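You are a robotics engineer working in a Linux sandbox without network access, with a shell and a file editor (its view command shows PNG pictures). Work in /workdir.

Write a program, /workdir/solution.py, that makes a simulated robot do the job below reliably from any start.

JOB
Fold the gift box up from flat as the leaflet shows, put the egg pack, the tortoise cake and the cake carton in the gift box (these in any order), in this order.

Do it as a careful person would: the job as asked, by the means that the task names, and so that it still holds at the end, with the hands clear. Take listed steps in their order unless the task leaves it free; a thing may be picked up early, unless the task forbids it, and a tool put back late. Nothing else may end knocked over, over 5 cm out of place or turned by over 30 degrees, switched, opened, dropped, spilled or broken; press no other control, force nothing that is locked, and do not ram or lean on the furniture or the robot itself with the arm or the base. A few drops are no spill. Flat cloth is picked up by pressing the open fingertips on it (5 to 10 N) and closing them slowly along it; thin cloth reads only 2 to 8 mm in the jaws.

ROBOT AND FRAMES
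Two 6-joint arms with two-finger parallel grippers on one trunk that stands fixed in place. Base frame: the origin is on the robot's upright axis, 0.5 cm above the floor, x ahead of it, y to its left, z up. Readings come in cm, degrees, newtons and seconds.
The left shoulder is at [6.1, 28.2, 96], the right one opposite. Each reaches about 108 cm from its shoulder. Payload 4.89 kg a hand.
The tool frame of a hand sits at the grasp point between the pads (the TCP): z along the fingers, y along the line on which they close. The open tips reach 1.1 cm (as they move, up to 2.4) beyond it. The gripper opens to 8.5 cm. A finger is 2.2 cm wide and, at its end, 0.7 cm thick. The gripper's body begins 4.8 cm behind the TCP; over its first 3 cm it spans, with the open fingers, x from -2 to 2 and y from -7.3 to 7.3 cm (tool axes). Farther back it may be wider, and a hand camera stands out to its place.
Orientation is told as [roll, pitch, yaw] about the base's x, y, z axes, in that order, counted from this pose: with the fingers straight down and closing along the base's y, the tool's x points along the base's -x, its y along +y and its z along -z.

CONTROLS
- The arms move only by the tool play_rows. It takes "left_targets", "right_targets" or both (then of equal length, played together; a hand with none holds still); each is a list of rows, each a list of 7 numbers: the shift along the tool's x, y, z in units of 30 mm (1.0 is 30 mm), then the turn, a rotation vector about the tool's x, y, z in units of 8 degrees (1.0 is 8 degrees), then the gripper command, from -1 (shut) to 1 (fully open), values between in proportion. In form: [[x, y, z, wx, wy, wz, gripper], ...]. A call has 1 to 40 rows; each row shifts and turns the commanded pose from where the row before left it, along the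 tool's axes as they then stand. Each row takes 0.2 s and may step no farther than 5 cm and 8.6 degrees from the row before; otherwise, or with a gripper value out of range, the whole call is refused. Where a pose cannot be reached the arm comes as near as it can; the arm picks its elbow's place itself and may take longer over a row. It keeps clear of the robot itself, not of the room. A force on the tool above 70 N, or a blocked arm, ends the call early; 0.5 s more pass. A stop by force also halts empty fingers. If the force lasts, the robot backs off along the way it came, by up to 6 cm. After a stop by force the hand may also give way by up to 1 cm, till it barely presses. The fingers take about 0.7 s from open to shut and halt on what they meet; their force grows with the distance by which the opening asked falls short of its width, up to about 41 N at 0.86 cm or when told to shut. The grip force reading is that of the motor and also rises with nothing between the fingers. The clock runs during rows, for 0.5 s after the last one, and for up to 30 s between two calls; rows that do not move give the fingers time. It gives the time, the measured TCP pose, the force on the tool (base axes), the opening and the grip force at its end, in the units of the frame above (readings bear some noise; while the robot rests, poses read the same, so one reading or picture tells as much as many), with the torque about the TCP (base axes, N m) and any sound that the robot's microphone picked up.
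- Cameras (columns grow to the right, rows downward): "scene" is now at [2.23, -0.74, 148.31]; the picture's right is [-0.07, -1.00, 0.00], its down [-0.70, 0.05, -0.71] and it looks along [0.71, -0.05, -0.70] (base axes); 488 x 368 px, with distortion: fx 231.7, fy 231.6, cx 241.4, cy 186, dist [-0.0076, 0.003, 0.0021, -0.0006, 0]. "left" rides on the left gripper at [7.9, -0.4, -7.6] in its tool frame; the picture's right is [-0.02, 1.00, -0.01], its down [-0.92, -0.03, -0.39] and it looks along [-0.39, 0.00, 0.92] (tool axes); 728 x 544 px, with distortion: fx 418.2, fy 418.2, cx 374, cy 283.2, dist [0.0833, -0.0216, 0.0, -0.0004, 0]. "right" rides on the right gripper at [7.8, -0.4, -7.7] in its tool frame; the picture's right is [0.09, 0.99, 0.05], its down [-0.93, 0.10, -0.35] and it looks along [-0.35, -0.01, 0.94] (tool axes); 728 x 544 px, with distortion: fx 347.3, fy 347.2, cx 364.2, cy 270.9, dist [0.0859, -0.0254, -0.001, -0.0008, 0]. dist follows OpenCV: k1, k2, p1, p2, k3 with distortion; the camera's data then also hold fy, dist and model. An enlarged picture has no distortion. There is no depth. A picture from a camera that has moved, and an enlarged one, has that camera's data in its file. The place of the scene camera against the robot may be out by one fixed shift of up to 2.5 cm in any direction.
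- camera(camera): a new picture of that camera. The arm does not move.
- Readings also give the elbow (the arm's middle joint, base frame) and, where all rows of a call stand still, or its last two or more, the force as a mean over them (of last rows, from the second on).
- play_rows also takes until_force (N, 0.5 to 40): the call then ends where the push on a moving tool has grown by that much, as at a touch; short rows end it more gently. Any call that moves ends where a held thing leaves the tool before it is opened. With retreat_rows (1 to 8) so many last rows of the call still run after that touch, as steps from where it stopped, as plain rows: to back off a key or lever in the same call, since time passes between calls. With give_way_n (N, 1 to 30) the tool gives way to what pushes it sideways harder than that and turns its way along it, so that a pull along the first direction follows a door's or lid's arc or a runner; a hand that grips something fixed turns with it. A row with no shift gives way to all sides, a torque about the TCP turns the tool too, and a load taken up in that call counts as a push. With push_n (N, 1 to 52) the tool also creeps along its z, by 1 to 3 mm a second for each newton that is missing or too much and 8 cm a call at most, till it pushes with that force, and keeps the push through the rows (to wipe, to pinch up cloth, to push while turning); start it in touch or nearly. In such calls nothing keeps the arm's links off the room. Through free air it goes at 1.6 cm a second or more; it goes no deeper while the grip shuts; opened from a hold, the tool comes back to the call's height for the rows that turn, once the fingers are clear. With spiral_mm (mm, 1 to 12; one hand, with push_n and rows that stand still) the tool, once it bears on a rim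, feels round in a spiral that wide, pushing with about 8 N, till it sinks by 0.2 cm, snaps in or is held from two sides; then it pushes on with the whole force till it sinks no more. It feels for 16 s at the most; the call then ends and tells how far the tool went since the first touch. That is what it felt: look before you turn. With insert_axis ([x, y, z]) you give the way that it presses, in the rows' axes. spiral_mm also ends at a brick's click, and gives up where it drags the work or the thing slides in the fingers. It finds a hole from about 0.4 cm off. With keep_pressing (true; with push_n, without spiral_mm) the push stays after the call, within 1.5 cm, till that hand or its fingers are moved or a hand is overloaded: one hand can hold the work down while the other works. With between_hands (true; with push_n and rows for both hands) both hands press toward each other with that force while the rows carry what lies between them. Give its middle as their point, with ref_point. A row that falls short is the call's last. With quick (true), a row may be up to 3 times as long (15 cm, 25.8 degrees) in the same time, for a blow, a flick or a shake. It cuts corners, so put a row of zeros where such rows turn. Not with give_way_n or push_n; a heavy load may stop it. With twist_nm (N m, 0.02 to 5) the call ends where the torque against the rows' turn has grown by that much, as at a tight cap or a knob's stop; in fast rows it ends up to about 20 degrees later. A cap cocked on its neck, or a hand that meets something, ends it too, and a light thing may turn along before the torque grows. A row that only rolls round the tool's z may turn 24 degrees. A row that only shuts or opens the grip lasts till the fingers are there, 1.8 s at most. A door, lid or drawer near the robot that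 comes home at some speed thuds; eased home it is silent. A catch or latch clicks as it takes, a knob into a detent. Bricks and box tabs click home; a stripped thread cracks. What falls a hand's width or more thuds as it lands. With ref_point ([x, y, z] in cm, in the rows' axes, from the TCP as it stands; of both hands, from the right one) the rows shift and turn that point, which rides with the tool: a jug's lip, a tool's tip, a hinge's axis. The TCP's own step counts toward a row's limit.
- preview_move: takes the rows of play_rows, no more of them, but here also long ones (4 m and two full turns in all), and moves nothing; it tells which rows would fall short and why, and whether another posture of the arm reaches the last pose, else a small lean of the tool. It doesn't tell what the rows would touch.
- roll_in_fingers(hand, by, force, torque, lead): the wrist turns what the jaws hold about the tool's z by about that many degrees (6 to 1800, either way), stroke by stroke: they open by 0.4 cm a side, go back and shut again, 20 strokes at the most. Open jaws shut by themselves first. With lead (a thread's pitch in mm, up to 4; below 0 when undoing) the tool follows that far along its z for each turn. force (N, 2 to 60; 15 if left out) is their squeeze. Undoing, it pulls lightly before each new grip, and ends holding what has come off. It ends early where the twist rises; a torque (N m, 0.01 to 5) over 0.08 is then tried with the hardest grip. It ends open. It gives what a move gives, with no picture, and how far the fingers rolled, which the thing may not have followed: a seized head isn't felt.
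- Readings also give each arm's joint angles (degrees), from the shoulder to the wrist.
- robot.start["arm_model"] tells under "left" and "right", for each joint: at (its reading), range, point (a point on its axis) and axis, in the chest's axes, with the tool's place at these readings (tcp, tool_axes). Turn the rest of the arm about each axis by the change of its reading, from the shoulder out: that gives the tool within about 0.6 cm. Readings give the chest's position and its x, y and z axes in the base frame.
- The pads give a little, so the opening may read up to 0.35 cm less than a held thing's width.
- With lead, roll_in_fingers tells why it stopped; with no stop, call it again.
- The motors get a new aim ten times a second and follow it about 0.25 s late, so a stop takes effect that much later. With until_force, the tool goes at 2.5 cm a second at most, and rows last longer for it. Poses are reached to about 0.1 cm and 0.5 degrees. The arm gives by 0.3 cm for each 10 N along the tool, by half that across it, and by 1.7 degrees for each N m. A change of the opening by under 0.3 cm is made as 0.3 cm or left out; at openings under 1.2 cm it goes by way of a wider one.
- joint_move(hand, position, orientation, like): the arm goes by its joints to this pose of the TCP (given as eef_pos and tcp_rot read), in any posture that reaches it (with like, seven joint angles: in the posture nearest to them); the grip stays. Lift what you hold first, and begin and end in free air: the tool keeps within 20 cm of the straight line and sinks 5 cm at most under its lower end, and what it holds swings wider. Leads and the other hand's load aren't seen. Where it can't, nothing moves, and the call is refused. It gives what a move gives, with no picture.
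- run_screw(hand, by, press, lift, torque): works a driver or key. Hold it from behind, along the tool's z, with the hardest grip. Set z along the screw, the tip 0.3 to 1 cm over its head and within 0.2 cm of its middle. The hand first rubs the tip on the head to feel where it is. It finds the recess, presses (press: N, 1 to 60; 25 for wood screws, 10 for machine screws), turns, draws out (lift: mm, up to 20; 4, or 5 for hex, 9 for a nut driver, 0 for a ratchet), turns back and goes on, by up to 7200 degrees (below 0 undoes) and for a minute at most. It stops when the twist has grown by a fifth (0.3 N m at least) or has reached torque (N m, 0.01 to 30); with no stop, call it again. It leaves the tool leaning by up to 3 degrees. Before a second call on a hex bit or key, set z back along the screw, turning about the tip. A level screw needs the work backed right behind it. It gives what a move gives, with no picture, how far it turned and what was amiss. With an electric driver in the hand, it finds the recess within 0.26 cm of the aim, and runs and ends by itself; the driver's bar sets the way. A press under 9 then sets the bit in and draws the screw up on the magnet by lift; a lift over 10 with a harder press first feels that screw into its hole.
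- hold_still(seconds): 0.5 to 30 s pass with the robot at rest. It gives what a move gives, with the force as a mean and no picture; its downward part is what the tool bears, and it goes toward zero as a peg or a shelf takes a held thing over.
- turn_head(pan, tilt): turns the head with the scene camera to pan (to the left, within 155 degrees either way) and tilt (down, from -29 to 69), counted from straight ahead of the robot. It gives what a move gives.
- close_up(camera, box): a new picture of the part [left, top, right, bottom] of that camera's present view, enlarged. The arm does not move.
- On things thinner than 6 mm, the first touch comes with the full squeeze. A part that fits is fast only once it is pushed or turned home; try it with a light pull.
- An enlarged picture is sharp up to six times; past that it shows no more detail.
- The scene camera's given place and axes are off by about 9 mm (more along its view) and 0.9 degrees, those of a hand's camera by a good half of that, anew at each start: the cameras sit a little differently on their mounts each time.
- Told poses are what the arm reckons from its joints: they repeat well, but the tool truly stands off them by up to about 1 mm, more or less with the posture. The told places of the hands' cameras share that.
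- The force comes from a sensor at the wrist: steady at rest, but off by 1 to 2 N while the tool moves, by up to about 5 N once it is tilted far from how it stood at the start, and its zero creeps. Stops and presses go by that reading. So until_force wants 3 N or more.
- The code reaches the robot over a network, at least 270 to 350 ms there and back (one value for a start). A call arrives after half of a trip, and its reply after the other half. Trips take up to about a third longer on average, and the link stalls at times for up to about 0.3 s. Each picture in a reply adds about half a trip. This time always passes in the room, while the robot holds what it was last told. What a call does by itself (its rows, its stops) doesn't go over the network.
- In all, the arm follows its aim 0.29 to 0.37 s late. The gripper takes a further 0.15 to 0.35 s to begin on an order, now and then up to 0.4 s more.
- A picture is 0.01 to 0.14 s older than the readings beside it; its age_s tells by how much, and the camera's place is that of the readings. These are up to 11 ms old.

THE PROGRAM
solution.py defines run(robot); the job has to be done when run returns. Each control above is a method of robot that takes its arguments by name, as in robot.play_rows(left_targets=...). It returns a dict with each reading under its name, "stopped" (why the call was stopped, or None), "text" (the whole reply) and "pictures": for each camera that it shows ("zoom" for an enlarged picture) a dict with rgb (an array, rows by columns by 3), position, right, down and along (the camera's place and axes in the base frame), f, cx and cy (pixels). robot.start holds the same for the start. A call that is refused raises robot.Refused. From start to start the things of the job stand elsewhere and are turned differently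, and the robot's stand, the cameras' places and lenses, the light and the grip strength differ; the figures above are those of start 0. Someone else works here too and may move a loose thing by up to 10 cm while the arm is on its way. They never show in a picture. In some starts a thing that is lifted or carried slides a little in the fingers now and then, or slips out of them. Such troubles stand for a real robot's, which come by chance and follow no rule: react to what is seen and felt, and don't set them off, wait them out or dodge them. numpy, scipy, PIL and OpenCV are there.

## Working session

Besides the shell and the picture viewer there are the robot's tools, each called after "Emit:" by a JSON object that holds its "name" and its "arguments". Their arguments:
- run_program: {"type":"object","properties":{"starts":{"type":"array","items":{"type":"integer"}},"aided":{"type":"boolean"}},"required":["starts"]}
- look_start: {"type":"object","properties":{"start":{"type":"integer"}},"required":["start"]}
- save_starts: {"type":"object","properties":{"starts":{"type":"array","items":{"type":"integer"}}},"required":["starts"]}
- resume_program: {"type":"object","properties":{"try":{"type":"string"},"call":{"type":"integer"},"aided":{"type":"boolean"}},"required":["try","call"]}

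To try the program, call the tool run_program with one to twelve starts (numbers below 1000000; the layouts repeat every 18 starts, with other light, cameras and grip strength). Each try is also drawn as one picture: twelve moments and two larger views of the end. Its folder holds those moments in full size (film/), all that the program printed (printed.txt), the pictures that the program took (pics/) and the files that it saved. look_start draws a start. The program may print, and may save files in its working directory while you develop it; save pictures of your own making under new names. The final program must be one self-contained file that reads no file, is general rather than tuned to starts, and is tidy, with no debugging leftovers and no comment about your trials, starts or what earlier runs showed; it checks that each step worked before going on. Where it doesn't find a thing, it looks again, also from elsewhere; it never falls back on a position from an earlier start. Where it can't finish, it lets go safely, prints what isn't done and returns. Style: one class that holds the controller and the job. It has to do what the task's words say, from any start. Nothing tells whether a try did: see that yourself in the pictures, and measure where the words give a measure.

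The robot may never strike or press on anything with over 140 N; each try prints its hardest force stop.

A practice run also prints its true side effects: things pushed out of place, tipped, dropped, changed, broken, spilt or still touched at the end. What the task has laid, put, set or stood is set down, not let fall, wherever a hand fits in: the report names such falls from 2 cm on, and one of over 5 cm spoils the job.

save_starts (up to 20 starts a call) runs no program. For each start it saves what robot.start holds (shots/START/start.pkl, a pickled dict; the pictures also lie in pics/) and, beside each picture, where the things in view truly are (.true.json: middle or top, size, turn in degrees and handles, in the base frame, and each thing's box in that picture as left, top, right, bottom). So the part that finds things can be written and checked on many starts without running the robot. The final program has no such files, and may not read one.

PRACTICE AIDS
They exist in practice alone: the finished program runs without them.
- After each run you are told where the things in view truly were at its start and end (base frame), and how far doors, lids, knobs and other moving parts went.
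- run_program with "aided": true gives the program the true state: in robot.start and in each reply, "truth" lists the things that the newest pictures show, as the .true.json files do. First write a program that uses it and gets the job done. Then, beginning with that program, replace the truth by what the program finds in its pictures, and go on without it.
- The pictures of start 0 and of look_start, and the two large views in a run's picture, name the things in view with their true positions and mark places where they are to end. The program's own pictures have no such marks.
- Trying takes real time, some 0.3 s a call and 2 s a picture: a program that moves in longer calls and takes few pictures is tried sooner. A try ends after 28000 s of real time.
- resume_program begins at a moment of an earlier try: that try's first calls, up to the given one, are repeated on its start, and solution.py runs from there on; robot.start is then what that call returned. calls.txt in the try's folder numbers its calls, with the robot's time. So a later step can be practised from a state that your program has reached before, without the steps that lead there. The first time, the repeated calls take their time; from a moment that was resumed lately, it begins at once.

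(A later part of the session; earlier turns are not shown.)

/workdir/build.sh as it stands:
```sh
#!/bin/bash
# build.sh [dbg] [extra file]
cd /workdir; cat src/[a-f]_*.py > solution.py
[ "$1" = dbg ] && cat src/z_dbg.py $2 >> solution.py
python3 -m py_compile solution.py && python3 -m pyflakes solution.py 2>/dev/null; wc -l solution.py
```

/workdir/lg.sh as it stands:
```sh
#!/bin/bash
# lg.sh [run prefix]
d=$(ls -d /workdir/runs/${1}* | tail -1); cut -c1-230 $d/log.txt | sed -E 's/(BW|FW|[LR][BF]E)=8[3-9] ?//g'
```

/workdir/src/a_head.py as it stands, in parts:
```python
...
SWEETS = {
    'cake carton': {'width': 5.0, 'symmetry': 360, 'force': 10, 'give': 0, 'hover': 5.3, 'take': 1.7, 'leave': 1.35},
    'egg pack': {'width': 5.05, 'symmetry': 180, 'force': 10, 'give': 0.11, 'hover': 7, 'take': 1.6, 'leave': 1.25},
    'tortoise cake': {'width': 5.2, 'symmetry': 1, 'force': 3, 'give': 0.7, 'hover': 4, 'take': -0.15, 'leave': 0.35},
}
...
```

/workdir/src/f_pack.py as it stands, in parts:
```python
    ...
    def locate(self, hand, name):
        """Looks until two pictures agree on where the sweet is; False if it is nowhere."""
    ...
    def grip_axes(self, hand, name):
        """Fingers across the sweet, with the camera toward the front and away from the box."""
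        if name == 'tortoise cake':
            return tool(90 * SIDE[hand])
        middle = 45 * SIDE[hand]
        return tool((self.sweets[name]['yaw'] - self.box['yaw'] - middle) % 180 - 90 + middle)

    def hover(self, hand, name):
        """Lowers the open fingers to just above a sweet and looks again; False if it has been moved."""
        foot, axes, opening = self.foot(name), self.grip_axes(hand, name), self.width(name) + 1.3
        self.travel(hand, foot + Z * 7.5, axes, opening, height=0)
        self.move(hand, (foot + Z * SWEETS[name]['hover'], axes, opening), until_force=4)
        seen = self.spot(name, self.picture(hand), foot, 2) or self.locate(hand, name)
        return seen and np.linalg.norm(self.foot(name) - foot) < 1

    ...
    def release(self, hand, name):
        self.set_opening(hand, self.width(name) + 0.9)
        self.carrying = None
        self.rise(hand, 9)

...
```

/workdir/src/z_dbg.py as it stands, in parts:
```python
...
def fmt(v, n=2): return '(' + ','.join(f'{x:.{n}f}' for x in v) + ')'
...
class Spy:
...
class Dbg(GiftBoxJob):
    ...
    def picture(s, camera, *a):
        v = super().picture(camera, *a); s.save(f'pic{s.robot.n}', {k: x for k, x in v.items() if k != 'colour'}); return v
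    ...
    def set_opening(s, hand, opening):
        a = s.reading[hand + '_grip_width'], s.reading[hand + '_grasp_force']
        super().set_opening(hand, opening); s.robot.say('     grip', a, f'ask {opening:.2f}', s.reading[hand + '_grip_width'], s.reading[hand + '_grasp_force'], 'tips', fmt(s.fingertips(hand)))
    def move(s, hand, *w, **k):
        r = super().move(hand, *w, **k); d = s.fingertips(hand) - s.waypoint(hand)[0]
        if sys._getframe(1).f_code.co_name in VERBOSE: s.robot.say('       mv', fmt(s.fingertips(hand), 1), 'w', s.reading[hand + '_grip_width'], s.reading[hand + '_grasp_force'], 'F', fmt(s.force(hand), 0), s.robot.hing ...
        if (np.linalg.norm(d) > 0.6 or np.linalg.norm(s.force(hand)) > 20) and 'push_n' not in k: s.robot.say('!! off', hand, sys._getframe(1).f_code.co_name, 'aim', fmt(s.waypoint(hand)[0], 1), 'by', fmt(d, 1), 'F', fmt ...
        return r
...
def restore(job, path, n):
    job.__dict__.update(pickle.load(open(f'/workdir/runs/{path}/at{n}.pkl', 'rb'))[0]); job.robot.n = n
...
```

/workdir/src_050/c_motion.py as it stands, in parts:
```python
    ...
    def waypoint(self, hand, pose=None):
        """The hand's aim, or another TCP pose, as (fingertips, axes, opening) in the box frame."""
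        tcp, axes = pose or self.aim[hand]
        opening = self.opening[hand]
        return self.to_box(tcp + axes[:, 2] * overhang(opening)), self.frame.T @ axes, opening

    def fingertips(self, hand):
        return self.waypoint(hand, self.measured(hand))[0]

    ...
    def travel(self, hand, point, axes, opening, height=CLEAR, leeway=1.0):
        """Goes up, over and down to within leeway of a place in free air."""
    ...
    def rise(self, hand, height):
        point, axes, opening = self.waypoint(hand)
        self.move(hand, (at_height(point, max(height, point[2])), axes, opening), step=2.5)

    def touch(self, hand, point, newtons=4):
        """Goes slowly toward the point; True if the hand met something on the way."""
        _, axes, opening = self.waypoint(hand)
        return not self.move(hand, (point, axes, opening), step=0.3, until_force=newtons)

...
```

```bash
cd /workdir && grep -n "def pick" -A 26 src_050/f_pack.py; grep -n "SWEETS = " -B3 -A6 src_050/a_head.py; grep -n "def set_opening" -A5 src_050/c_motion.py; cat dev/g1.py; ls runs | tail -60 | tr '\n' ' '
```

```text
115:    def pick(self, hand, name):
116-        """Takes a sweet from above with a measured squeeze; True if it is held."""
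117-        sweet = SWEETS[name]
118-        foot, axes, width = self.foot(name), self.grip_axes(hand, name), self.width(name)
119-        self.travel(hand, foot + Z * self.fingertips(hand)[2], axes, width + 1.3, height=0)
120-        free = self.move(hand, (foot + Z * (sweet['take'] + 1.2), axes, width + 1.3), until_force=4)
121-        if not free or self.touch(hand, foot + Z * sweet['take']):
122-            self.rise(hand, self.fingertips(hand)[2] + 0.2)
123-        if self.fingertips(hand)[2] < max(sweet['take'], 0.3) + 1:
124-            for squeeze in np.arange(0.45, 1.3, 0.1):
125-                self.set_opening(hand, width + 0.4)
126-                self.set_opening(hand, width - squeeze)
127-                if self.reading[hand + '_grasp_force'] > sweet['force']:
128-                    self.carrying = hand, name
129-                    return True
130-        self.release(hand, name)
131-        return False
132-
133-    def carry(self, hand, name, point, axes):
134-        """Takes the held sweet high over the point."""
135-        here, old_axes, opening = self.waypoint(hand)
136-        height = CARRY + SWEETS[name]['leave']
137-        return self.move_held(hand, name, (at_height(here, height), old_axes, opening),
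138-                              (at_height(point, height), axes, opening), step=2)
139-
140-    def move_held(self, hand, name, *waypoints, **options):
141-        """Moves with a sweet. False, and the place noted, if it has slipped out."""
44-
45-# Nominal width, the turn after which it looks the same, the least grip force, and how low the
46-# fingertips go to hover over the sweet, to take it and to leave it in the box.
47:SWEETS = {
48-    'cake carton': {'width': 5.0, 'symmetry': 360, 'force': 6, 'hover': 5.3, 'take': 1.7, 'leave': 1.35},
49-    'egg pack': {'width': 5.05, 'symmetry': 180, 'force': 6, 'hover': 7, 'take': 1.6, 'leave': 1.25},
50-    'tortoise cake': {'width': 5.2, 'symmetry': 1, 'force': 1.9, 'hover': 4, 'take': -0.15, 'leave': 0.35},
51-}
52-
53-
117:    def set_opening(self, hand, opening):
118-        point, axes, _ = self.waypoint(hand)
119-        self.move(hand, *[(point, axes, opening)] * 4)
120-
121-    def wait(self, seconds):
122-        self.reading = self.listen(self.robot.hold_still(seconds=seconds))
import glob,re,pickle,os,sys; N=sys.argv[1]
for d in sorted(glob.glob('runs/0[3-5]*')):
    if not os.path.exists(d+'/log.txt'): continue
    L=open(d+'/log.txt').read().split('\n')
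    seq=[];sc=None
    for l in L:
        m=re.search(r'fit '+N+'.*scale=(\S+)',l)
        if m: sc=m.group(1)
        if 'hover@' in l: seq=[]
        m=re.search(r'grip \(.*ask (\S+) (\S+) (\S+) tips \(.*,(\S+)\)',l)
        if m: seq.append(m.groups())
        if 'STOP' in l: seq.append('S')
        if 'crack' in l: seq.append('CRACK')
        m=re.search(r'pick@(\d+) \w+ '+N+' -> (\w+)',l)
        if m:
            try: t=pickle.load(open(f'{d}/at{m.group(1)}.pkl','rb'))[2][''+N+'']
            except Exception as e: t={}
            sq=[s if isinstance(s,str) else '%s>%s/%s'%s[:3] for s in seq if isinstance(s,str) or float(s[0])<5.05*float(sc or 1)]
            print(d[5:],sc,t.get('size'),' '.join(sq)[:150],m.group(2))
044_start10 044_start11 044_start12 044_start13 044_start16 044_start17 044_start5 044_start6 044_start8 045_start16 046_start1 046_start13 046_start18 046_start20 046_start21 046_start22 046_start25 046_start27 046_start32 046_start33 047_start1 048_start1 049_start1800 049_start1801 049_start1802 049_start1803 049_start1804 049_start1805 049_start1806 049_start1807 049_start1808 050_start1809 050_start1810 050_start1811 050_start1812 050_start1813 050_start1814 050_start1815 050_start1816 050_start1817 051_start1810 051_start1813 051_start1814 051_start1815 052_start1815 053_start1815 054_start1815 055_start1815 056_start1815 057_start1815 058_start1815 059_start1815 060_start1813 060_start1814 060_start1815 060_start2702 060_start2705 060_start2708 060_start2711 060_start2714 
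```

```bash
cd /workdir && python3 dev/g1.py 'tortoise cake' | cut -c1-220 | tail -70
```

```text
030_start17 0.92 [5.2, 5.2, 2.4] 3.00>3.04/0.0 3.00>3.04/0.1 4.35>4.76/15.8 4.33>4.73/13.6 3.78>3.88/8.3 True
030_start17 0.88 [5.2, 5.2, 2.4] 3.00>3.04/0.0 3.00>3.04/0.1 4.35>4.76/15.8 4.33>4.73/13.6 3.78>3.88/8.3 S 3.56>3.64/7.0 True
030_start17 0.86 [5.2, 5.2, 2.4] 3.00>3.04/0.0 3.00>3.04/0.1 4.33>4.73/13.6 3.78>3.88/8.3 S 3.56>3.64/7.0 S 3.45>3.55/0.2 3.20>3.4/7.1 True
032_start15 0.97 [5.3, 5.3, 2.7] S S 3.00>3.04/0.1 S 3.00>3.04/0.0 3.00>3.04/0.0 4.11>4.49/8.2 4.85>5.16/9.2 4.33>4.39/2.1 True
034_start0 1.03 [5.8, 5.8, 2.6] 0.00>0.2/34.3 3.00>2.99/0.0 3.00>2.99/0.2 3.00>2.99/0.1 3.00>3.04/0.0 3.00>3.04/0.1 3.00>2.99/0.0 0.00>0.2/34.5 3.00>2.99/0.0 4.97>4.99/0.1 4.07>4.49/ True
034_start1 1.02 [5.6, 5.6, 2.6] 0.00>0.2/35.4 3.00>3.0/0.0 S 3.00>3.0/0.1 3.00>3.0/0.1 S 3.00>3.0/0.1 0.00>0.2/35.3 3.00>3.0/0.1 4.90>5.2/10.0 4.64>4.97/12.5 False
034_start1 1.02 [5.6, 5.6, 2.6] 0.00>0.2/35.4 3.00>3.0/0.0 S 3.00>3.0/0.1 3.00>3.0/0.1 S 3.00>3.0/0.1 0.00>0.2/35.3 3.00>3.0/0.1 4.90>5.2/10.0 4.64>4.97/12.5 4.69>4.88/4.3 True
034_start2 1.02 [5.7, 5.7, 2.4] 0.00>0.2/31.6 3.00>2.99/0.0 3.00>3.03/0.1 3.00>2.99/0.1 0.00>0.2/31.5 3.00>2.99/0.0 4.92>5.17/8.8 4.82>5.07/8.9 4.71>4.79/2.3 True
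034_start2 1.01 [5.7, 5.7, 2.4] 0.00>0.2/31.6 3.00>2.99/0.0 3.00>3.03/0.1 3.00>2.99/0.1 0.00>0.2/31.5 3.00>2.99/0.0 4.92>5.17/8.8 4.82>5.07/8.9 4.71>4.79/2.3 4.63>4.73/2.8 True
034_start2 1.01 [5.7, 5.7, 2.4] 0.00>0.2/31.6 3.00>2.99/0.0 3.00>3.03/0.1 3.00>2.99/0.1 0.00>0.2/31.5 3.00>2.99/0.0 4.92>5.17/8.8 4.82>5.07/8.9 4.71>4.79/2.3 4.63>4.73/2.8 4.63>4.76/ True
034_start3 1.06 [5.9, 5.9, 2.5] 3.00>2.99/0.0 3.00>2.99/0.1 S 3.00>2.99/0.1 5.21>5.2/0.1 4.31>4.65/15.3 4.69>4.88/9.4 4.90>4.83/2.4 True
034_start7 1.00 [5.4, 5.4, 2.8] 3.00>3.04/0.1 3.00>3.04/0.1 4.65>5.07/13.2 4.51>4.81/10.4 S 4.61>4.68/0.7 4.46>4.55/1.9 True
034_start9 0.96 [5.2, 5.2, 2.5] S 3.00>3.08/0.3 3.00>2.95/0.1 3.00>3.04/0.2 3.00>3.04/0.1 4.25>4.72/15.7 4.41>4.68/10.7 4.38>4.6/7.3 True
034_start9 0.98 [5.2, 5.2, 2.5] S 3.00>3.08/0.3 3.00>2.95/0.1 3.00>3.04/0.2 3.00>3.04/0.1 4.25>4.72/15.7 4.41>4.68/10.7 4.38>4.6/7.3 S 4.47>4.68/6.7 True
043_start14 1.08 [6.0, 6.0, 2.8] S S 4.90>4.89/0.1 4.00>4.32/16.2 5.40>5.43/0.1 4.58>4.91/20.9 5.17>5.16/1.2 5.02>5.08/0.2 4.87>5.0/0.2 4.72>4.75/4.8 True
044_start10 0.97 [5.3, 5.3, 2.7] S 4.40>4.73/13.2 4.13>4.44/12.7 S 4.57>4.61/1.0 4.47>4.56/2.0 True
044_start11 1.03 [5.7, 5.7, 2.5] S 5.10>5.08/0.1 4.20>4.49/9.9 4.63>4.97/15.7 4.93>4.97/0.8 4.83>4.92/1.1 4.73>4.76/2.9 True
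044_start12 1.02 [5.5, 5.5, 2.7] S S 4.80>5.12/10.8 4.38>4.64/10.6 4.86>4.92/0.1 4.76>4.64/1.4 4.66>4.6/1.6 4.56>4.64/1.1 S 4.46>4.56/2.2 True
044_start13 1.10 [6.0, 6.0, 2.4] S S 5.40>5.42/0.0 4.50>4.93/14.3 5.30>5.28/0.0 4.40>4.83/15.0 4.68>4.93/8.6 S 5.25>5.28/0.9 5.15>5.14/1.7 5.05>5.11/1.7 S 4.95>5.08/1.7 4.85>4.87/2.6 True
044_start16 1.07 [6.0, 6.0, 2.5] S S S 5.30>5.31/0.1 4.40>4.65/13.6 4.91>5.08/12.2 5.12>5.15/1.1 5.02>5.08/1.9 4.92>4.83/3.3 True
044_start17 0.94 [5.2, 5.2, 2.4] S 4.50>4.79/9.3 4.41>4.73/11.5 4.43>4.49/1.2 S 4.33>4.35/1.7 4.23>4.28/2.2 True
044_start5 0.97 [5.3, 5.3, 2.6] S 4.60>4.95/6.6 4.50>4.73/4.4 4.40>4.73/6.4 4.61>4.64/1.6 4.51>4.55/0.8 4.41>4.51/0.9 4.31>4.4/2.5 True
044_start6 0.98 [5.5, 5.5, 2.4] S S S 4.30>4.71/15.8 4.43>4.65/7.8 4.66>4.68/1.2 4.56>4.65/1.3 S 4.46>4.53/2.1 True
044_start8 1.05 [5.7, 5.7, 2.5] S S 4.60>4.93/13.6 5.16>5.12/0.1 4.26>4.48/11.0 5.02>5.09/1.3 4.92>4.86/1.8 4.82>4.8/2.2 True
046_start1 1.02 [5.6, 5.6, 2.6] 4.86>4.91/0.4 S 4.76>4.84/1.3 4.66>4.76/1.9 4.56>4.64/3.1 True
046_start13 1.08 [6.0, 6.0, 2.4] 5.16>5.25/1.1 S S 5.06>5.11/1.8 S 4.96>5.08/1.7 4.86>4.97/2.1 True
046_start18 1.04 [5.8, 5.8, 2.6] S 4.97>5.0/0.4 S 4.87>4.97/1.4 4.77>4.81/1.7 4.67>4.56/4.5 True
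046_start20 1.01 [5.7, 5.7, 2.4] 4.81>4.88/1.4 4.71>4.76/2.6 True
046_start21 1.04 [5.9, 5.9, 2.5] S 4.98>5.07/0.6 4.88>4.93/1.6 4.78>4.87/1.8 4.68>4.76/2.6 True
046_start22 0.94 [5.2, 5.2, 2.6] 4.43>4.48/1.2 S 4.33>4.4/1.8 4.23>4.36/2.1 True
046_start25 1.01 [5.4, 5.4, 2.8] 4.79>4.84/0.9 S 4.69>4.76/0.7 4.59>4.6/2.0 True
046_start27 0.93 [5.2, 5.2, 2.5] 4.38>4.35/2.1 True
046_start32 1.10 [6.0, 6.0, 2.8] S 5.27>5.32/0.9 5.17>5.16/1.2 S 5.07>5.2/1.1 4.97>5.04/1.6 S 4.87>4.88/3.6 True
046_start33 0.98 [5.3, 5.3, 2.7] 4.63>4.68/0.5 4.53>4.6/0.5 4.43>4.41/2.3 True
047_start1 1.02 None S 4.87>4.91/0.7 4.77>4.84/1.8 S 4.67>4.76/2.4 True
048_start1 1.02 [5.6, 5.6, 2.6] S 4.87>4.91/0.8 S 4.77>4.88/2.0 True
051_start1810 0.97 [5.3, 5.3, 2.7] 4.60>4.64/0.3 4.50>4.56/0.7 S 4.40>4.45/0.6 4.30>4.32/1.8 4.20>4.28/1.5 4.10>4.2/2.6 True
051_start1814 1.11 [6.0, 6.0, 2.8] 5.30>5.35/0.8 S 5.20>5.24/1.0 5.10>5.16/1.5 S 5.00>5.04/1.7 4.90>4.99/1.7 4.80>4.88/2.9 True
051_start1815 0.97 [5.3, 5.3, 2.7] 4.60>4.65/0.1 S 4.50>4.55/1.3 4.40>4.45/0.9 4.30>4.4/2.3 True/workdir/dev/g1.py:7: SyntaxWarning: invalid escape sequence '\S'
  m=re.search(r'fit '+N+'.*scale=(\S+)',l)
/workdir/dev/g1.py:14: SyntaxWarning: invalid escape sequence '\w'
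  m=re.search(r'pick@(\d+) \w+ '+N+' -> (\w+)',l)
```

```bash
cd /workdir && for r in 046_start13 046_start32 046_start18; do ./lg.sh $r | awk '/make_room@/{f=1} f' | grep -E "grip|STOP|pick@|place@" | cut -c1-150; done; for s in 1814 2702 2708 2714; do ./lg.sh 060_start$s | awk '/make_room@/{f=1} f' | grep -E "grip|STOP|pick@|place@" | cut -c1-150; done; ls dev; cat $(ls -t dev/r*.py | head -1)
```

```text
268  596      grip (7.08, 0.1) ask 6.14 6.19 0.0 tips (-36.97,-1.20,0.54)
269  597      grip (6.19, 0.0) ask 4.93 4.99 2.2 tips (-36.96,-1.18,0.66)
269  597 pick@263 left tortoise cake -> True | egg(-6.2,0.3,0.2)y91t0 tor(-37.3,-1.1,0.4)y51t0 cak(6.4,0.2,0.2)y90t0
277  614      grip (4.99, 2.5) ask 6.64 6.65 0.0 tips (0.37,0.06,0.38)
278  615 place@269 left tortoise cake -> True | egg(-6.3,0.4,0.2)y90t0 tor(0.1,0.1,0.2)y50t0 cak(6.4,0.2,0.2)y89t0
266  636      grip (6.65, 0.1) ask 5.65 5.64 0.1 tips (-32.94,12.45,0.69)
267  639      grip (5.64, 0.1) ask 4.29 4.51 4.4 tips (-32.94,12.46,0.61)
267  639 pick@261 left tortoise cake -> True | egg(-6.2,0.5,0.2)y90t0 tor(-33.0,12.5,0.4)y63t0 cak(5.9,-0.1,0.2)y90t0
275  656      grip (4.51, 4.4) ask 6.15 6.17 0.1 tips (-0.31,0.09,0.46)
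276  658 place@267 left tortoise cake -> True | egg(-6.2,0.5,0.2)y90t0 tor(-0.4,0.1,0.2)y63t0 cak(5.9,-0.1,0.2)y90t0
260  597      grip (6.72, 0.1) ask 5.72 5.72 0.0 tips (-38.24,5.21,0.58)
261  599      grip (5.72, 0.0) ask 4.42 4.6 3.9 tips (-38.27,5.16,0.60)
261  599 pick@255 left tortoise cake -> True | egg(-6.5,0.4,0.2)y91t0 tor(-38.2,5.2,0.4)y175t0 cak(6.2,-0.2,0.2)y91t0
269  616      grip (4.6, 3.8) ask 6.22 6.24 0.1 tips (-0.27,-0.09,0.34)
270  617 place@261 left tortoise cake -> True | egg(-6.5,0.4,0.2)y91t0 tor(-0.3,-0.1,0.2)y172t0 cak(6.2,-0.2,0.2)y90t0
261  582      grip (7.13, 0.0) ask 6.15 6.12 0.0 tips (-36.50,-1.50,0.60)
262  584      grip (6.12, 0.0) ask 4.91 5.04 2.7 tips (-36.45,-1.50,0.69)
262  584 pick@256 left tortoise cake -> True | egg(-6.3,0.2,0.2)y90t0 tor(-36.6,-1.6,0.4)y51t0 cak(6.6,0.0,0.2)y90t0
270  601      grip (5.04, 2.2) ask 6.65 6.65 0.0 tips (0.24,-0.11,0.49)
271  602 place@262 left tortoise cake -> True | egg(-6.4,0.2,0.2)y91t0 tor(0.0,-0.3,0.2)y52t0 cak(6.5,0.0,0.2)y91t0
c1.py
c2.py
creases.pkl
dry.py
ds.pkl
e1.py
e10.py
e11.py
e12.py
e13.py
e2.py
e3.py
e4.py
e5.py
e6.py
e7.py
e8.py
e9.py
g1.py
lib.py
r1.py
r2.py
r20.py
r21.py
r22.py
r23.py
r24.py
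r25.py
r26.py
t4.txt
vis.py
def run(robot):
    print(robot.start['text'])
```

```bash
cd /workdir && for r in 046_start13 046_start32 046_start18; do ./lg.sh $r | grep -E "grip|STOP|pick@|place@" | tail -22 | cut -c1-150; done; cat dev/r24.py dev/r25.py; cat src/d_vision.py
```

```text
199  462 pick@194 left cake carton -> True | egg(-38.2,10.7,0.5)y10t0 tor(-38.0,-1.3,0.5)y96t0 cak(-35.1,-8.5,0.6)y15t0
207  478      grip (4.83, 13.7) ask 5.80 5.81 0.1 tips (3.85,0.04,1.37)
208  480 place@199 left cake carton -> True | egg(-38.4,10.2,0.5)y10t0 tor(-38.1,-1.8,0.5)y96t0 cak(3.9,-0.0,0.2)y90t0
224  514      grip (6.51, 0.1) ask 5.59 5.6 0.1 tips (-38.31,10.27,1.56)
225  515      grip (5.6, 0.1) ask 4.74 4.93 7.0 tips (-38.32,10.26,1.57)
225  515 pick@220 left egg pack -> True | egg(-38.4,10.2,0.5)y10t0 tor(-38.1,-1.8,0.5)y96t0 cak(6.6,-0.0,0.2)y89t0
233  532      grip (4.93, 6.6) ask 6.09 6.12 0.1 tips (-3.59,-0.03,1.25)
234  534 place@225 left egg pack -> True | egg(-3.6,-0.1,0.2)y90t0 tor(-38.4,-1.5,0.5)y96t0 cak(6.3,-0.1,0.2)y89t0
251  569      grip (6.96, 0.0) ask 6.01 6.09 0.0 tips (-38.30,-1.59,0.56)
252  570      grip (6.09, 0.0) ask 5.16 5.25 1.1 tips (-38.33,-1.60,0.63)
253  572      grip (5.25, 1.1) ask 6.01 5.98 0.1 tips (-38.31,-1.60,0.61)
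254  574 !! STOP stopped in row 4 (left hand): the held thing left the tool; the commanded pose is now the measured one
255  576 !! STOP stopped in row 1 (left hand): the held thing left the tool; the commanded pose is now the measured one
256  577      grip (5.98, 0.1) ask 5.06 5.11 1.8 tips (-38.31,-1.47,0.62)
257  578      grip (5.11, 1.8) ask 6.01 5.98 0.1 tips (-38.29,-1.49,0.62)
258  580 !! STOP stopped in row 4 (left hand): the held thing left the tool; the commanded pose is now the measured one
259  582      grip (5.98, 0.1) ask 4.96 5.08 1.7 tips (-38.28,-1.47,0.59)
260  583      grip (5.08, 1.7) ask 6.01 6.05 0.1 tips (-38.27,-1.49,0.60)
261  585      grip (6.05, 0.1) ask 4.86 4.97 2.1 tips (-38.27,-1.48,0.64)
261  585 pick@246 left tortoise cake -> True | egg(-6.2,-0.1,0.2)y89t0 tor(-38.4,-1.5,0.5)y95t0 cak(6.3,-0.1,0.2)y89t0
269  602      grip (4.97, 2.5) ask 6.51 6.47 0.1 tips (0.15,0.07,0.43)
270  604 place@261 left tortoise cake -> True | egg(-6.3,0.1,0.2)y89t0 tor(0.0,0.0,0.2)y96t0 cak(6.3,-0.1,0.2)y90t0
203  470 place@194 left cake carton -> True | egg(-35.6,7.6,0.4)y28t0 tor(-36.6,-1.3,0.4)y51t0 cak(4.0,0.0,0.2)y90t0
220  504      grip (6.52, 0.1) ask 5.56 5.52 0.0 tips (-35.78,7.57,1.56)
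221  506      grip (5.52, 0.0) ask 4.71 4.96 13.5 tips (-35.76,7.54,1.54)
221  506 pick@216 left egg pack -> True | egg(-35.5,7.6,0.4)y28t0 tor(-36.6,-1.3,0.4)y51t0 cak(6.7,0.1,0.2)y90t0
229  522      grip (4.96, 13.1) ask 6.06 6.12 0.0 tips (-3.62,-0.04,1.30)
230  524 place@221 left egg pack -> True | egg(-3.6,0.0,0.2)y90t0 tor(-36.9,-1.1,0.4)y51t0 cak(6.5,0.0,0.2)y90t0
247  558      grip (7.04, 0.0) ask 6.12 6.12 0.1 tips (-36.61,-1.09,0.58)
248  560 !! STOP stopped in row 4 (left hand): the held thing left the tool; the commanded pose is now the measured one
249  561      grip (6.12, 0.1) ask 5.27 5.32 0.9 tips (-36.60,-1.06,0.63)
250  563      grip (5.32, 0.9) ask 6.12 6.12 0.0 tips (-36.61,-1.00,0.56)
251  565      grip (6.12, 0.0) ask 5.17 5.16 1.2 tips (-36.58,-0.99,0.62)
252  566      grip (5.16, 1.2) ask 6.12 6.12 0.0 tips (-36.59,-0.99,0.63)
253  569 !! STOP stopped in row 4 (left hand): the held thing left the tool; the commanded pose is now the measured one
254  570      grip (6.12, 0.0) ask 5.07 5.2 1.1 tips (-36.60,-0.96,0.61)
255  572      grip (5.2, 1.1) ask 6.12 6.16 0.0 tips (-36.59,-0.99,0.60)
256  573      grip (6.16, 0.0) ask 4.97 5.04 1.6 tips (-36.57,-1.00,0.64)
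257  575      grip (5.04, 1.6) ask 6.12 6.12 0.0 tips (-36.59,-1.01,0.61)
258  577 !! STOP stopped in row 4 (left hand): the held thing left the tool; the commanded pose is now the measured one
259  578      grip (6.12, 0.0) ask 4.87 4.88 3.6 tips (-36.57,-1.02,0.74)
259  578 pick@242 left tortoise cake -> True | egg(-6.2,0.1,0.2)y89t0 tor(-36.9,-1.1,0.4)y51t0 cak(6.5,0.0,0.2)y90t0
267  596      grip (4.88, 3.3) ask 6.62 6.6 0.1 tips (0.37,-0.11,0.45)
268  597 place@259 left tortoise cake -> True | egg(-6.2,0.1,0.2)y88t0 tor(0.1,-0.2,0.2)y50t0 cak(6.5,-0.0,0.2)y90t0
220  521      grip (5.05, 0.1) ask 4.15 4.48 14.2 tips (-28.45,7.88,1.79)
220  521 pick@215 left cake carton -> True | egg(-24.8,24.0,0.4)y1t0 tor(-28.3,16.8,0.4)y61t0 cak(-28.4,7.9,0.6)y149t0
228  538      grip (4.48, 14.1) ask 5.50 5.51 0.0 tips (3.79,0.06,1.36)
229  540 place@220 left cake carton -> True | egg(-25.0,23.8,0.4)y1t0 tor(-28.5,16.6,0.4)y61t0 cak(3.8,0.2,0.2)y90t0
249  582      grip (6.51, 0.1) ask 5.62 5.64 0.1 tips (-25.21,23.69,1.56)
250  584      grip (5.64, 0.1) ask 4.77 4.91 7.3 tips (-25.20,23.69,1.53)
250  584 pick@245 left egg pack -> True | egg(-25.1,23.7,0.4)y1t0 tor(-28.5,16.6,0.4)y61t0 cak(6.5,0.2,0.2)y90t0
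258  600      grip (4.91, 7.4) ask 6.12 6.13 0.1 tips (-3.60,-0.05,1.25)
259  602 place@250 left egg pack -> True | egg(-3.6,0.2,0.2)y90t0 tor(-28.5,16.8,0.4)y61t0 cak(6.3,0.1,0.2)y90t0
276  636      grip (6.72, 0.0) ask 5.82 5.83 0.1 tips (-28.44,16.64,0.57)
277  638 !! STOP stopped in row 4 (left hand): the held thing left the tool; the commanded pose is now the measured one
278  640      grip (5.83, 0.1) ask 4.97 5.0 0.4 tips (-28.40,16.74,0.59)
279  641      grip (5.0, 0.4) ask 5.82 5.81 0.0 tips (-28.40,16.73,0.67)
280  644 !! STOP stopped in row 4 (left hand): the held thing left the tool; the commanded pose is now the measured one
281  645      grip (5.81, 0.0) ask 4.87 4.97 1.4 tips (-28.41,16.72,0.68)
282  646      grip (4.97, 1.4) ask 5.82 5.83 0.1 tips (-28.39,16.74,0.66)
283  648      grip (5.83, 0.1) ask 4.77 4.81 1.7 tips (-28.43,16.72,0.64)
284  650      grip (4.81, 1.7) ask 5.82 5.89 0.1 tips (-28.43,16.74,0.64)
285  652      grip (5.89, 0.1) ask 4.67 4.56 4.5 tips (-28.39,16.75,0.62)
285  652 pick@271 left tortoise cake -> True | egg(-6.2,0.2,0.2)y90t0 tor(-28.4,16.8,0.4)y62t0 cak(6.3,0.1,0.2)y90t0
293  669      grip (4.56, 4.6) ask 6.32 6.29 0.2 tips (0.28,0.02,0.33)
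294  670 place@285 left tortoise cake -> True | egg(-6.2,0.2,0.2)y91t0 tor(0.3,0.1,0.2)y62t0 cak(6.3,0.1,0.2)y90t0
def run(robot):
    j = Dbg(Spy(robot)); restore(j, '046_start1', 192)
    j.pack_sweets(); j.let_go(); print(j.to_do)
def run(robot):
    j = Dbg(Spy(robot)); restore(j, '051_start1815', 239)
    hand = 'left'
    def s(r): return f"{r['left_grip_width']}/{r['left_grasp_force']}{'S' if r.get('stopped') else ''}{r.get('heard') or ''}"
    for name, squeezes in (('tortoise cake', [0.75] * 10 + [0.85] * 10 + [0.95] * 12 + [1.45, 0.9, 0.9]),):
        sweet = SWEETS[name]
        if name != 'egg pack': j.locate(hand, name); j.hover(hand, name)
        foot, axes, width = j.foot(name), j.grip_axes(hand, name), j.width(name)
        j.travel(hand, foot + Z * j.fingertips(hand)[2], axes, width + 1.3, height=0)
        j.move(hand, (foot + Z * (sweet['take'] + 1.2), axes, width + 1.3), until_force=4)
        if j.touch(hand, foot + Z * sweet['take']): j.rise(hand, j.fingertips(hand)[2] + 0.2)
        out = []
        for q in squeezes:
            j.set_opening(hand, width + 0.4)
            p, a, _ = j.waypoint(hand)
            j.move(hand, (p, a, width - q), restarts=0); out.append(f'[{q}] ' + s(j.reading) + ' ' + s(j.robot.hold_still(seconds=0.5)))
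        print(name, round(width, 2), *out)
        j.release(hand, name)
    j.let_go()

    # ------------------------------------------------------------------ seeing

    def picture(self, camera):
        shot = self.listen(self.robot.camera(camera=camera))['pictures'][camera]
        smooth = cv2.GaussianBlur(np.asarray(shot['rgb'], np.float32), (0, 0), 0.8)
        return dict(shot, camera=camera, colour=np.log(smooth + 8), position=np.array(shot['position']),
                    axes=np.array([shot['right'], shot['down'], shot['along']]))

    def project(self, view, points, mounts=None):
        """Pixels of base-frame points, allowing for how the camera sits on its mount."""
        error = [(mounts or self.mounts)[view['camera'], i] for i in range(6)]
        local = (points - view['position']) @ view['axes'].T - error[:3]
        local = local @ Rotation.from_rotvec(np.radians(error[3:])).as_matrix()
        depth = np.maximum(local[..., 2], 0.5)
        x, y = local[..., 0] / depth, local[..., 1] / depth
        k1, k2, p1, p2, k3 = view['dist'] if view.get('dist') is not None else [0] * 5
        r2 = np.minimum(x * x + y * y, 3)
        radial = 1 + r2 * (k1 + r2 * (k2 + r2 * k3)) + 2 * (p1 * y + p2 * x)
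        return np.stack([view['cx'] + view['f'] * (x * radial + p2 * r2),
                         view['cy'] + (view.get('fy') or view['f']) * (y * radial + p1 * r2)], -1)

    @staticmethod
    def sample(image, pixels):
        return cv2.remap(image, pixels.astype(np.float32), None, cv2.INTER_LINEAR, borderMode=cv2.BORDER_REPLICATE)

    @staticmethod
    def in_view(view, pixels, margin=0):
        size = np.array(view['colour'].shape[1::-1])
        return ((pixels > margin) & (pixels < size - 1 - margin)).all(-1)

    @staticmethod
    def parts(name, pose, eye):
        """The convex parts of a thing at a pose, in the base frame."""
        frame, place = turn(Z, pose['yaw']), place_of(pose)
        size = np.array([pose['scale'], pose['scale'], 1])
        return [part * size @ frame.T + place for part in SHAPES[name](pose, (eye - place) @ frame)]

    def silhouette(self, name, pose, view):
        outlines = [self.project(view, part) for part in self.parts(name, pose, view['position'])]
        return draw(outlines, view['colour'].shape[:2])

    def search(self, name, pose, view, span, rises=(0,), turns=range(-90, 90, 5), scales=(1,), avoid=()):
        """The pose within span of the given one at which the thing's plan best matches the picture."""
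        per_cm = {'gift box': 2, 'cake carton': 12}.get(name, 6)
        plans = {(yaw, scale): self.parts(name, {**pose, 'x': 0, 'y': 0, 'z': 0, 'yaw': yaw, 'scale': scale}, Z * 100)
                 for yaw in np.add(pose['yaw'], turns) for scale in scales}
        points = np.vstack([part for parts in plans.values() for part in parts])
        half = int(np.linalg.norm(points[:, :2], axis=1).max() * per_cm + 6)
        steps = np.arange(-span * per_cm - half, span * per_cm + half + 1) / per_cm
        grid = np.dstack(np.meshgrid(pose['x'] + steps, pose['y'] + steps))
        places = grid[half:-half, half:-half]
        barred = sum(np.linalg.norm(places - place[:2], axis=-1) < radius for place, radius in avoid)
        best, found = -np.inf, pose
        for z in np.add(pose['z'], rises):
            pixels = self.project(view, np.dstack([grid, np.full(grid.shape[:2], z + points[:, 2].mean())]))
            matcher = print_matcher if name == 'cake carton' else red_matcher
            match = matcher(self.sample(view['colour'], pixels), self.in_view(view, pixels))
            for (yaw, scale), parts in plans.items():
                scores = match([part[:, :2] * per_cm + half for part in parts], (2 * half + 1,) * 2) - 3 * barred
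                if scores.max() > best:
                    x, y = places.reshape(-1, 2)[scores.argmax()]
                    best, found = scores.max(), {**pose, 'x': x, 'y': y, 'z': z, 'yaw': yaw, 'scale': scale}
        return found, best

    def match_outline(self, name, pose, view, reach):
        """For points along the expected outline, the edges that the picture shows within reach of them."""
        parts = self.parts(name, pose, view['position'])
        pixels = self.project(view, np.vstack(parts))
        spots, first = [], 0
        for part in parts:
            corners = pixels[first:first + len(part)].astype(np.float32)
            hull = cv2.convexHull(corners, returnPoints=False).ravel() + first
            for a, b in zip(hull, np.roll(hull, -1)):
                count = min(int(np.linalg.norm(pixels[b] - pixels[a]) / 7 + 0.7), 100)
                spots += [(a, b, (i + 0.5) / count) for i in range(count)]
            first += len(part)
        a, b, share = np.reshape(spots or [(0, 1, 0.5)], (-1, 3)).T
        a, b, share = a.astype(int), b.astype(int), share[:, None]
        along = pixels[b] - pixels[a]
        points = pixels[a] + along * share
        along /= np.linalg.norm(along, axis=1, keepdims=True) + 1e-9
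        normals = along[:, ::-1] * [1, -1]
        wide = int(reach * view['f'] / np.linalg.norm(place_of(pose) - view['position'])) + 3
        offsets = np.arange(-wide, wide + 1)
        lines = points[:, None] + normals[:, None] * offsets[:, None]
        beside = points[:, None] + normals[:, None] * np.array([[2.5], [6], [10]])
        outer = (self.sample(self.silhouette(name, pose, view), beside).max(1) < 0.1) & self.in_view(view, points, 4)
        colours = np.mean([self.sample(view['colour'], lines + along[:, None] * i) for i in (-2, 0, 2)], 0)
        thing, ground = np.outer(outer, offsets < -wide / 3), np.outer(outer, offsets > wide / 3)
        inside = np.clip((colours[..., 0] - colours[..., 1] - 0.35) / 0.6, 0, 1 if name in SWEETS else 1.5)
        if name in SWEETS and inside[thing].sum() - inside[ground].sum() < 0.45 * thing.sum():
            inside = tell_apart(colours, thing, ground) / 2
        drop = -gaussian_filter1d(inside, 1.2, axis=1, order=1, mode='nearest')
        peak = (drop * np.exp(-0.5 * (offsets / wide) ** 2))[:, 1:-1].argmax(1) + 1
        before, top, after = (drop[np.arange(len(drop)), peak + i] for i in (-1, 0, 1))
        shift = offsets[peak] + np.clip((after - before) / np.maximum(4 * top - 2 * before - 2 * after, 1e-6), -1, 1)
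        seen = outer & (top > 0.05)
        return {'a': a[seen], 'b': b[seen], 'share': share[seen], 'normals': normals[seen],
                'edges': (points + normals * shift[:, None])[seen], 'expected': outer.sum()}

    def fit(self, name, pose, views, free, reaches):
        """Fits the outline of a thing to the pictures. free maps what may change to its leeway.

        Gives the pose, which includes the camera mounts, and the share of the outline that the
        worst of the pictures bears out.
        """
        start = {**pose, **self.mounts}
        change = np.zeros(len(free))

        def changed(by):
            return {**start, **{key: start[key] + leeway * step for (key, leeway), step in zip(free.items(), by)}}

        def misses(by):
            state, result = changed(by), []
            for view, match in zip(views, matches):
                corners = np.vstack(self.parts(name, state, view['position']))
                points = corners[match['a']] * (1 - match['share']) + corners[match['b']] * match['share']
                result.append(((self.project(view, points, state) - match['edges']) * match['normals']).sum(1))
            return result

        for reach in reaches:
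            known, self.mounts = self.mounts, changed(change)
            matches = [self.match_outline(name, changed(change), view, reach) for view in views]
            self.mounts = known
            for _ in range(2):
                weights = 0.4 / np.hypot(1, np.concatenate(misses(change)) / (0.5 + 3 * reach))
                change = least_squares(lambda by: np.r_[np.concatenate(misses(by)) * weights, by],
                                       change, method='lm', xtol=1e-3, ftol=1e-3).x
        support = [(abs(miss) < 2).sum() / max(match['expected'], 12) for miss, match in zip(misses(change), matches)]
        return changed(change), min(support)
```

```bash
cd /workdir && ls runs/060_start1813/pics | tail -22 | tr '\n' ' '; cat grid.py; for r in 052 053 054 055 056 057 058 059; do echo "-- $r"; cut -c1-1500 runs/${r}_start1815/printed.txt | head -6; done
```

```text
293_right.json 293_right.png 295_left.json 295_left.png 297_left.json 297_left.png 300_left.json 300_left.png 303_left.json 303_left.png 317_left.json 317_left.png 319_left.json 319_left.png 323_left.json 323_left.png 332_right.json 332_right.png 336_right.json 336_right.png 341_left.json 341_left.png import sys,glob,cv2,numpy as np,os
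# grid.py run cols width [names...]
run=sorted(glob.glob(f'/workdir/runs/{sys.argv[1]}*'))[-1]; cols=int(sys.argv[2]); w=int(sys.argv[3])
pats=sys.argv[4:] or ['pics/*']
fs=[f for p in pats for f in sorted(glob.glob(f'{run}/{p}*')) if f.endswith('.png') and '000_' not in os.path.basename(f)]
ims=[]
for f in fs:
    im=cv2.imread(f); s=min(w/im.shape[1],w*0.75/im.shape[0]); im=cv2.resize(im,None,fx=s,fy=s,interpolation=cv2.INTER_AREA)
    o=np.zeros((int(w*0.75)+1,w+1,3),np.uint8); o[:im.shape[0],:im.shape[1]]=im[:o.shape[0],:o.shape[1]]
    cv2.putText(o,os.path.basename(f)[:-4],(3,14),0,0.5,(0,255,255),1); ims.append(o)
while len(ims)%cols: ims.append(ims[0]*0)
cv2.imwrite('/workdir/pics/g.png',np.vstack([np.hstack(ims[i:i+cols]) for i in range(0,len(ims),cols)]))
print(run,len(fs))
-- 052
open 593.3 5.92 0.0 [-0.3, -0.2, 0.3]  None [10.3, 5.3, 5.9] [58.1, -1.6, 77.1] 0
ask 5.06 595.4 4.85 19.1 [-0.2, -0.2, 0.0]  None [10.3, 5.3, 5.9] [58.1, -1.5, 77.1] 0
ask 5.06 596.2 5.05 0.9 [-0.3, -0.3, 0.0] stopped in row 1 (left hand): the held thing left  None [10.3, 5.3, 5.9] [58.1, -1.5, 77.1] 0
ask 5.06 597.5 5.05 0.6 [-0.1, 0.4, 0.3]  None [10.3, 5.3, 5.9] [58.1, -1.6, 77.1] 0
ask 5.06 598.8 5.05 0.1 [-0.1, 0.4, 0.2]  None [10.3, 5.3, 5.9] [58.1, -1.6, 77.1] 0
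ask 5.06 600.1 5.05 0.2 [-0.1, 0.5, -0.1]  None [10.3, 5.3, 5.9] [58.1, -1.6, 77.1] 0
-- 053
Traceback (most recent call last):
  File "solution.py", line 1136, in run
-- 054
ask 4.75 1.9:5.12/10.4 3.3:5.12/10.2 4.7:5.12/10.8 6.1:5.12/10.2 7.4:5.12/10.7
ask 4.75 2.0:5.12/10.7 3.4:5.12/10.6 4.9:5.12/10.5 6.2:5.12/10.0 7.6:5.12/11.0
ask 4.85 2.0:5.12/8.4 3.4:5.12/7.7 4.8:5.12/7.7 6.2:5.12/8.1 7.5:5.12/7.8
ask 4.95 2.0:5.15/7.3 3.4:5.15/6.3 4.7:5.15/6.9 6.1:5.15/6.4 7.5:5.15/6.2
ask 5.06 2.0:5.2/3.6 3.3:5.2/3.8 4.7:5.2/4.1 6.1:5.2/4.1 7.6:5.2/4.3
ask 5.15 2.0:5.25/1.8 3.4:5.25/1.3 4.8:5.25/1.7 6.2:5.25/1.7 7.6:5.25/1.6
-- 055
ask 4.75 0 1.9:5.12/10.4 3.3:5.12/10.2 4.7:5.12/10.8
ask 4.85 0.15 1.9:5.12/7.8 3.3:5.12/8.1 4.7:5.12/8.0
ask 4.95 -0.15 1.9:5.15/6.3 3.3:5.15/6.4 4.7:5.15/6.7
ask 5.0 0.15 1.9:5.2/4.0 3.3:5.2/4.4 4.7:5.2/4.1
ask 5.06 -0.15 2.0:5.2/3.6 3.4:5.2/3.5 4.8:5.2/3.8
ask 5.06 0.08 1.9:5.2/2.6 3.3:5.2/3.6 4.7:5.2/3.2
-- 056
egg pack 5.51 [0.65] 5.12/7.6 5.15/7.5 [0.65] 5.12/7.4 5.12/7.4 [0.65] 5.12/8.1 5.12/7.8 [0.65] 5.12/7.5 5.12/8.2 [0.65] 5.12/7.3 5.12/8.0 [0.65] 5.12/8.0 5.12/7.6 [0.65] 5.12/7.2 5.12/7.6 [0.65] 5.12/8.0 5.12/7.9 [0.55] 5.15/4.3 5.15/4.9 [0.55] 5.15/5.2 5.15/5.2 [0.55] 5.15/5.5 5.15/5.7 [0.55] 5.15/5.9 5.15/5.3 [0.55] 5.15/5.8 5.15/5.2 [0.55] 5.15/5.3 5.15/5.9 [0.55] 5.15/5.7 5.15/5.8 [0.55] 5.15/5.7 5.15/6.2 [0.55] 5.15/6.1 5.15/5.5 [0.55] 5.15/5.6 5.15/5.9 [0.55] 5.15/5.9 5.15/5.9 [0.55] 5.15/6.2 5.15/5.2 [0.55] 5.15/5.2 5.15/5.5 [0.55] 5.15/5.6 5.15/6.1 [0.55] 5.15/5.3 5.15/6.2 [0.55] 5.15/5.3 5.15/5.4 [0.85] 5.08/14.1 5.08/13.9 [0.95] 5.05/15.9 5.05/16.3 [0.55] 5.12/7.2 5.12/6.8
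tortoise cake 5.06 [0.9] 4.25/3.8 4.25/3.0 [0.9] 4.2/9.6 4.33/4.3 [0.9] 4.28/2.6 4.28/2.7 [0.9] 4.28/2.9 4.28/2.9 [0.9] 4.28/3.1 4.33/2.4 [0.9] 4.28/2.8 4.33/3.0 [0.9] 4.33/3.4 4.33/3.1 [0.9] 4.33/3.1 4.33/2.6 [0.9] 4.33/2.7 4.33/2.6 [0.9] 4.33/2.0 4.33/3.0 [1.1] 4.15/4.6 4.15/4.0 [1.1] 4.12/4.6 4.12/5.0 [1.1] 4.12/5.1 4.12/4.8 [1.1] 4.15/5.0 4.15/4.5 [1.3] 4.0/6.8 4.0/6.6 [1.3] 4.0/7.2 4.0/6.8 [0.9] 4.28/3.3 4.28/2.7 [0.9] 4.28/3.0 4.28/2.7
-- 057
tortoise cake 5.05 [0.75] 4.4/2.1 4.4/1.9 [0.75] 4.4/2.5 4.4/2.3 [0.75] 4.35/2.7 4.35/2.6 [0.75] 4.4/2.1 4.4/2.5 [0.75] 4.35/1.8 4.35/1.6 [0.75] 4.35/2.4 4.35/2.0 [0.75] 4.33/2.4 4.33/2.1 [0.75] 4.4/1.6 4.4/1.6 [0.75] 4.35/2.1 4.35/2.1 [0.75] 4.35/2.3 4.35/2.4 [0.85] 4.25/3.4 4.25/3.4 [0.85] 4.33/2.8 4.33/2.3 [0.85] 4.33/2.9 4.33/2.6 [0.85] 4.33/2.3 4.33/3.0 [0.85] 4.33/2.9 4.33/3.2 [0.85] 4.33/2.5 4.33/2.6 [0.85] 4.33/2.4 4.33/2.9 [0.85] 4.33/2.7 4.33/3.1 [0.85] 4.33/2.7 4.33/2.9 [0.85] 4.33/2.8 4.33/3.0 [0.95] 4.25/4.0 4.25/3.0 [0.95] 4.25/2.9 4.25/3.3 [0.95] 4.28/2.8 4.28/3.1 [0.95] 4.28/3.2 4.28/3.1 [0.95] 4.2/4.2 4.2/4.2 [0.95] 4.25/4.0 4.25/3.8 [0.95] 4.25/3.7 4.25/3.9 [0.95] 4.25/2.9 4.25/3.3 [0.95] 4.28/2.6 4.28/3.4 [0.95] 4.2/6.6 4.28/5.0 [0.95] 4.28/3.8 4.28/3.0 [0.95] 4.28/3.2 4.28/3.0 [1.45] 3.95/10.9 3.92/9.6 [0.9] 4.28/2.4 4.28/3.0 [0.9] 4.28/3.2 4.28/2.5
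-- 058
180 left L (-8.99,0.08,2.22) 1.55 1.6 (1,0,0) R (3.67,-0.09,0.57) (-1,-1,15) 18.8 15 
181 left L (-9.02,0.08,2.22) 1.48 10.4 (4,1,-2) R (3.67,-0.09,0.56) (-1,-2,15) 19.0 15 
182 left L (-9.07,0.02,2.42) 1.35 6.7 (3,1,-4) R (3.65,-0.10,0.61) (-2,-2,15) 18.7 15 
183 left L (-9.25,-0.01,2.45) 1.0 6.4 (3,1,-4) R (3.64,-0.10,0.59) (-2,-2,15) 19.0 15 
185 left L (-9.30,0.08,3.05) 0.88 1.6 (1,1,-0) R (3.70,-0.06,0.57) (-1,-2,14) 19.1 15 
185 left L (-9.30,0.08,3.05) 0.88 1.6 (1,1,-0) R (3.70,-0.06,0.57) (-1,-2,14) 19.1 15 
-- 059
t: 465.0
left_eef_pos: [52.76, -30.15, 79.24]
left_tcp_rot: [0.1, -0.2, -10.5]
left_contact_force: [-0.3, 0.8, 1.1]
left_moment: [-0.03, -0.14, -0.02]
left_grip_width: 0.65
```

```bash
cd /workdir && cat > dev/r27.py <<'EOF'
def run(robot):
    j = Dbg(Spy(robot)); restore(j, '060_start1813', 258)
    hand, name = 'left', 'tortoise cake'
    print('strength', j.grip_strength)
    def s(r): return f"{r['left_grip_width']}/{r['left_grasp_force']}{'S' if r.get('stopped') else ''}{r.get('heard') or ''}"
    for i, up in enumerate([0.2, 0.2, 0.2, 0.45, 0.45, 0.45]):
        sweet = SWEETS[name]
        if i: j.locate(hand, name); j.hover(hand, name)
        foot, axes, width = j.foot(name), j.grip_axes(hand, name), j.width(name)
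        j.travel(hand, foot + Z * j.fingertips(hand)[2], axes, width + 1.3, height=0)
        j.move(hand, (foot + Z * (sweet['take'] + 1.2), axes, width + 1.3), until_force=4)
        if j.touch(hand, foot + Z * sweet['take']): z = j.fingertips(hand)[2]; j.rise(hand, z + up)
        out = []
        for q in [0.85] * 6:
            j.set_opening(hand, width + 0.4)
            p, a, _ = j.waypoint(hand)
            j.move(hand, *[(p, a, width - q)] * 4, restarts=0); out.append(s(j.reading))
            if j.reading[hand + '_grasp_force'] < 0.4: j.picture(hand); break
        print(up, round(z, 2), fmt(j.fingertips(hand)), round(width, 2), *out)
        j.release(hand, name)
EOF
./build.sh dbg dev/r27.py
```

```text
1154 solution.py
```

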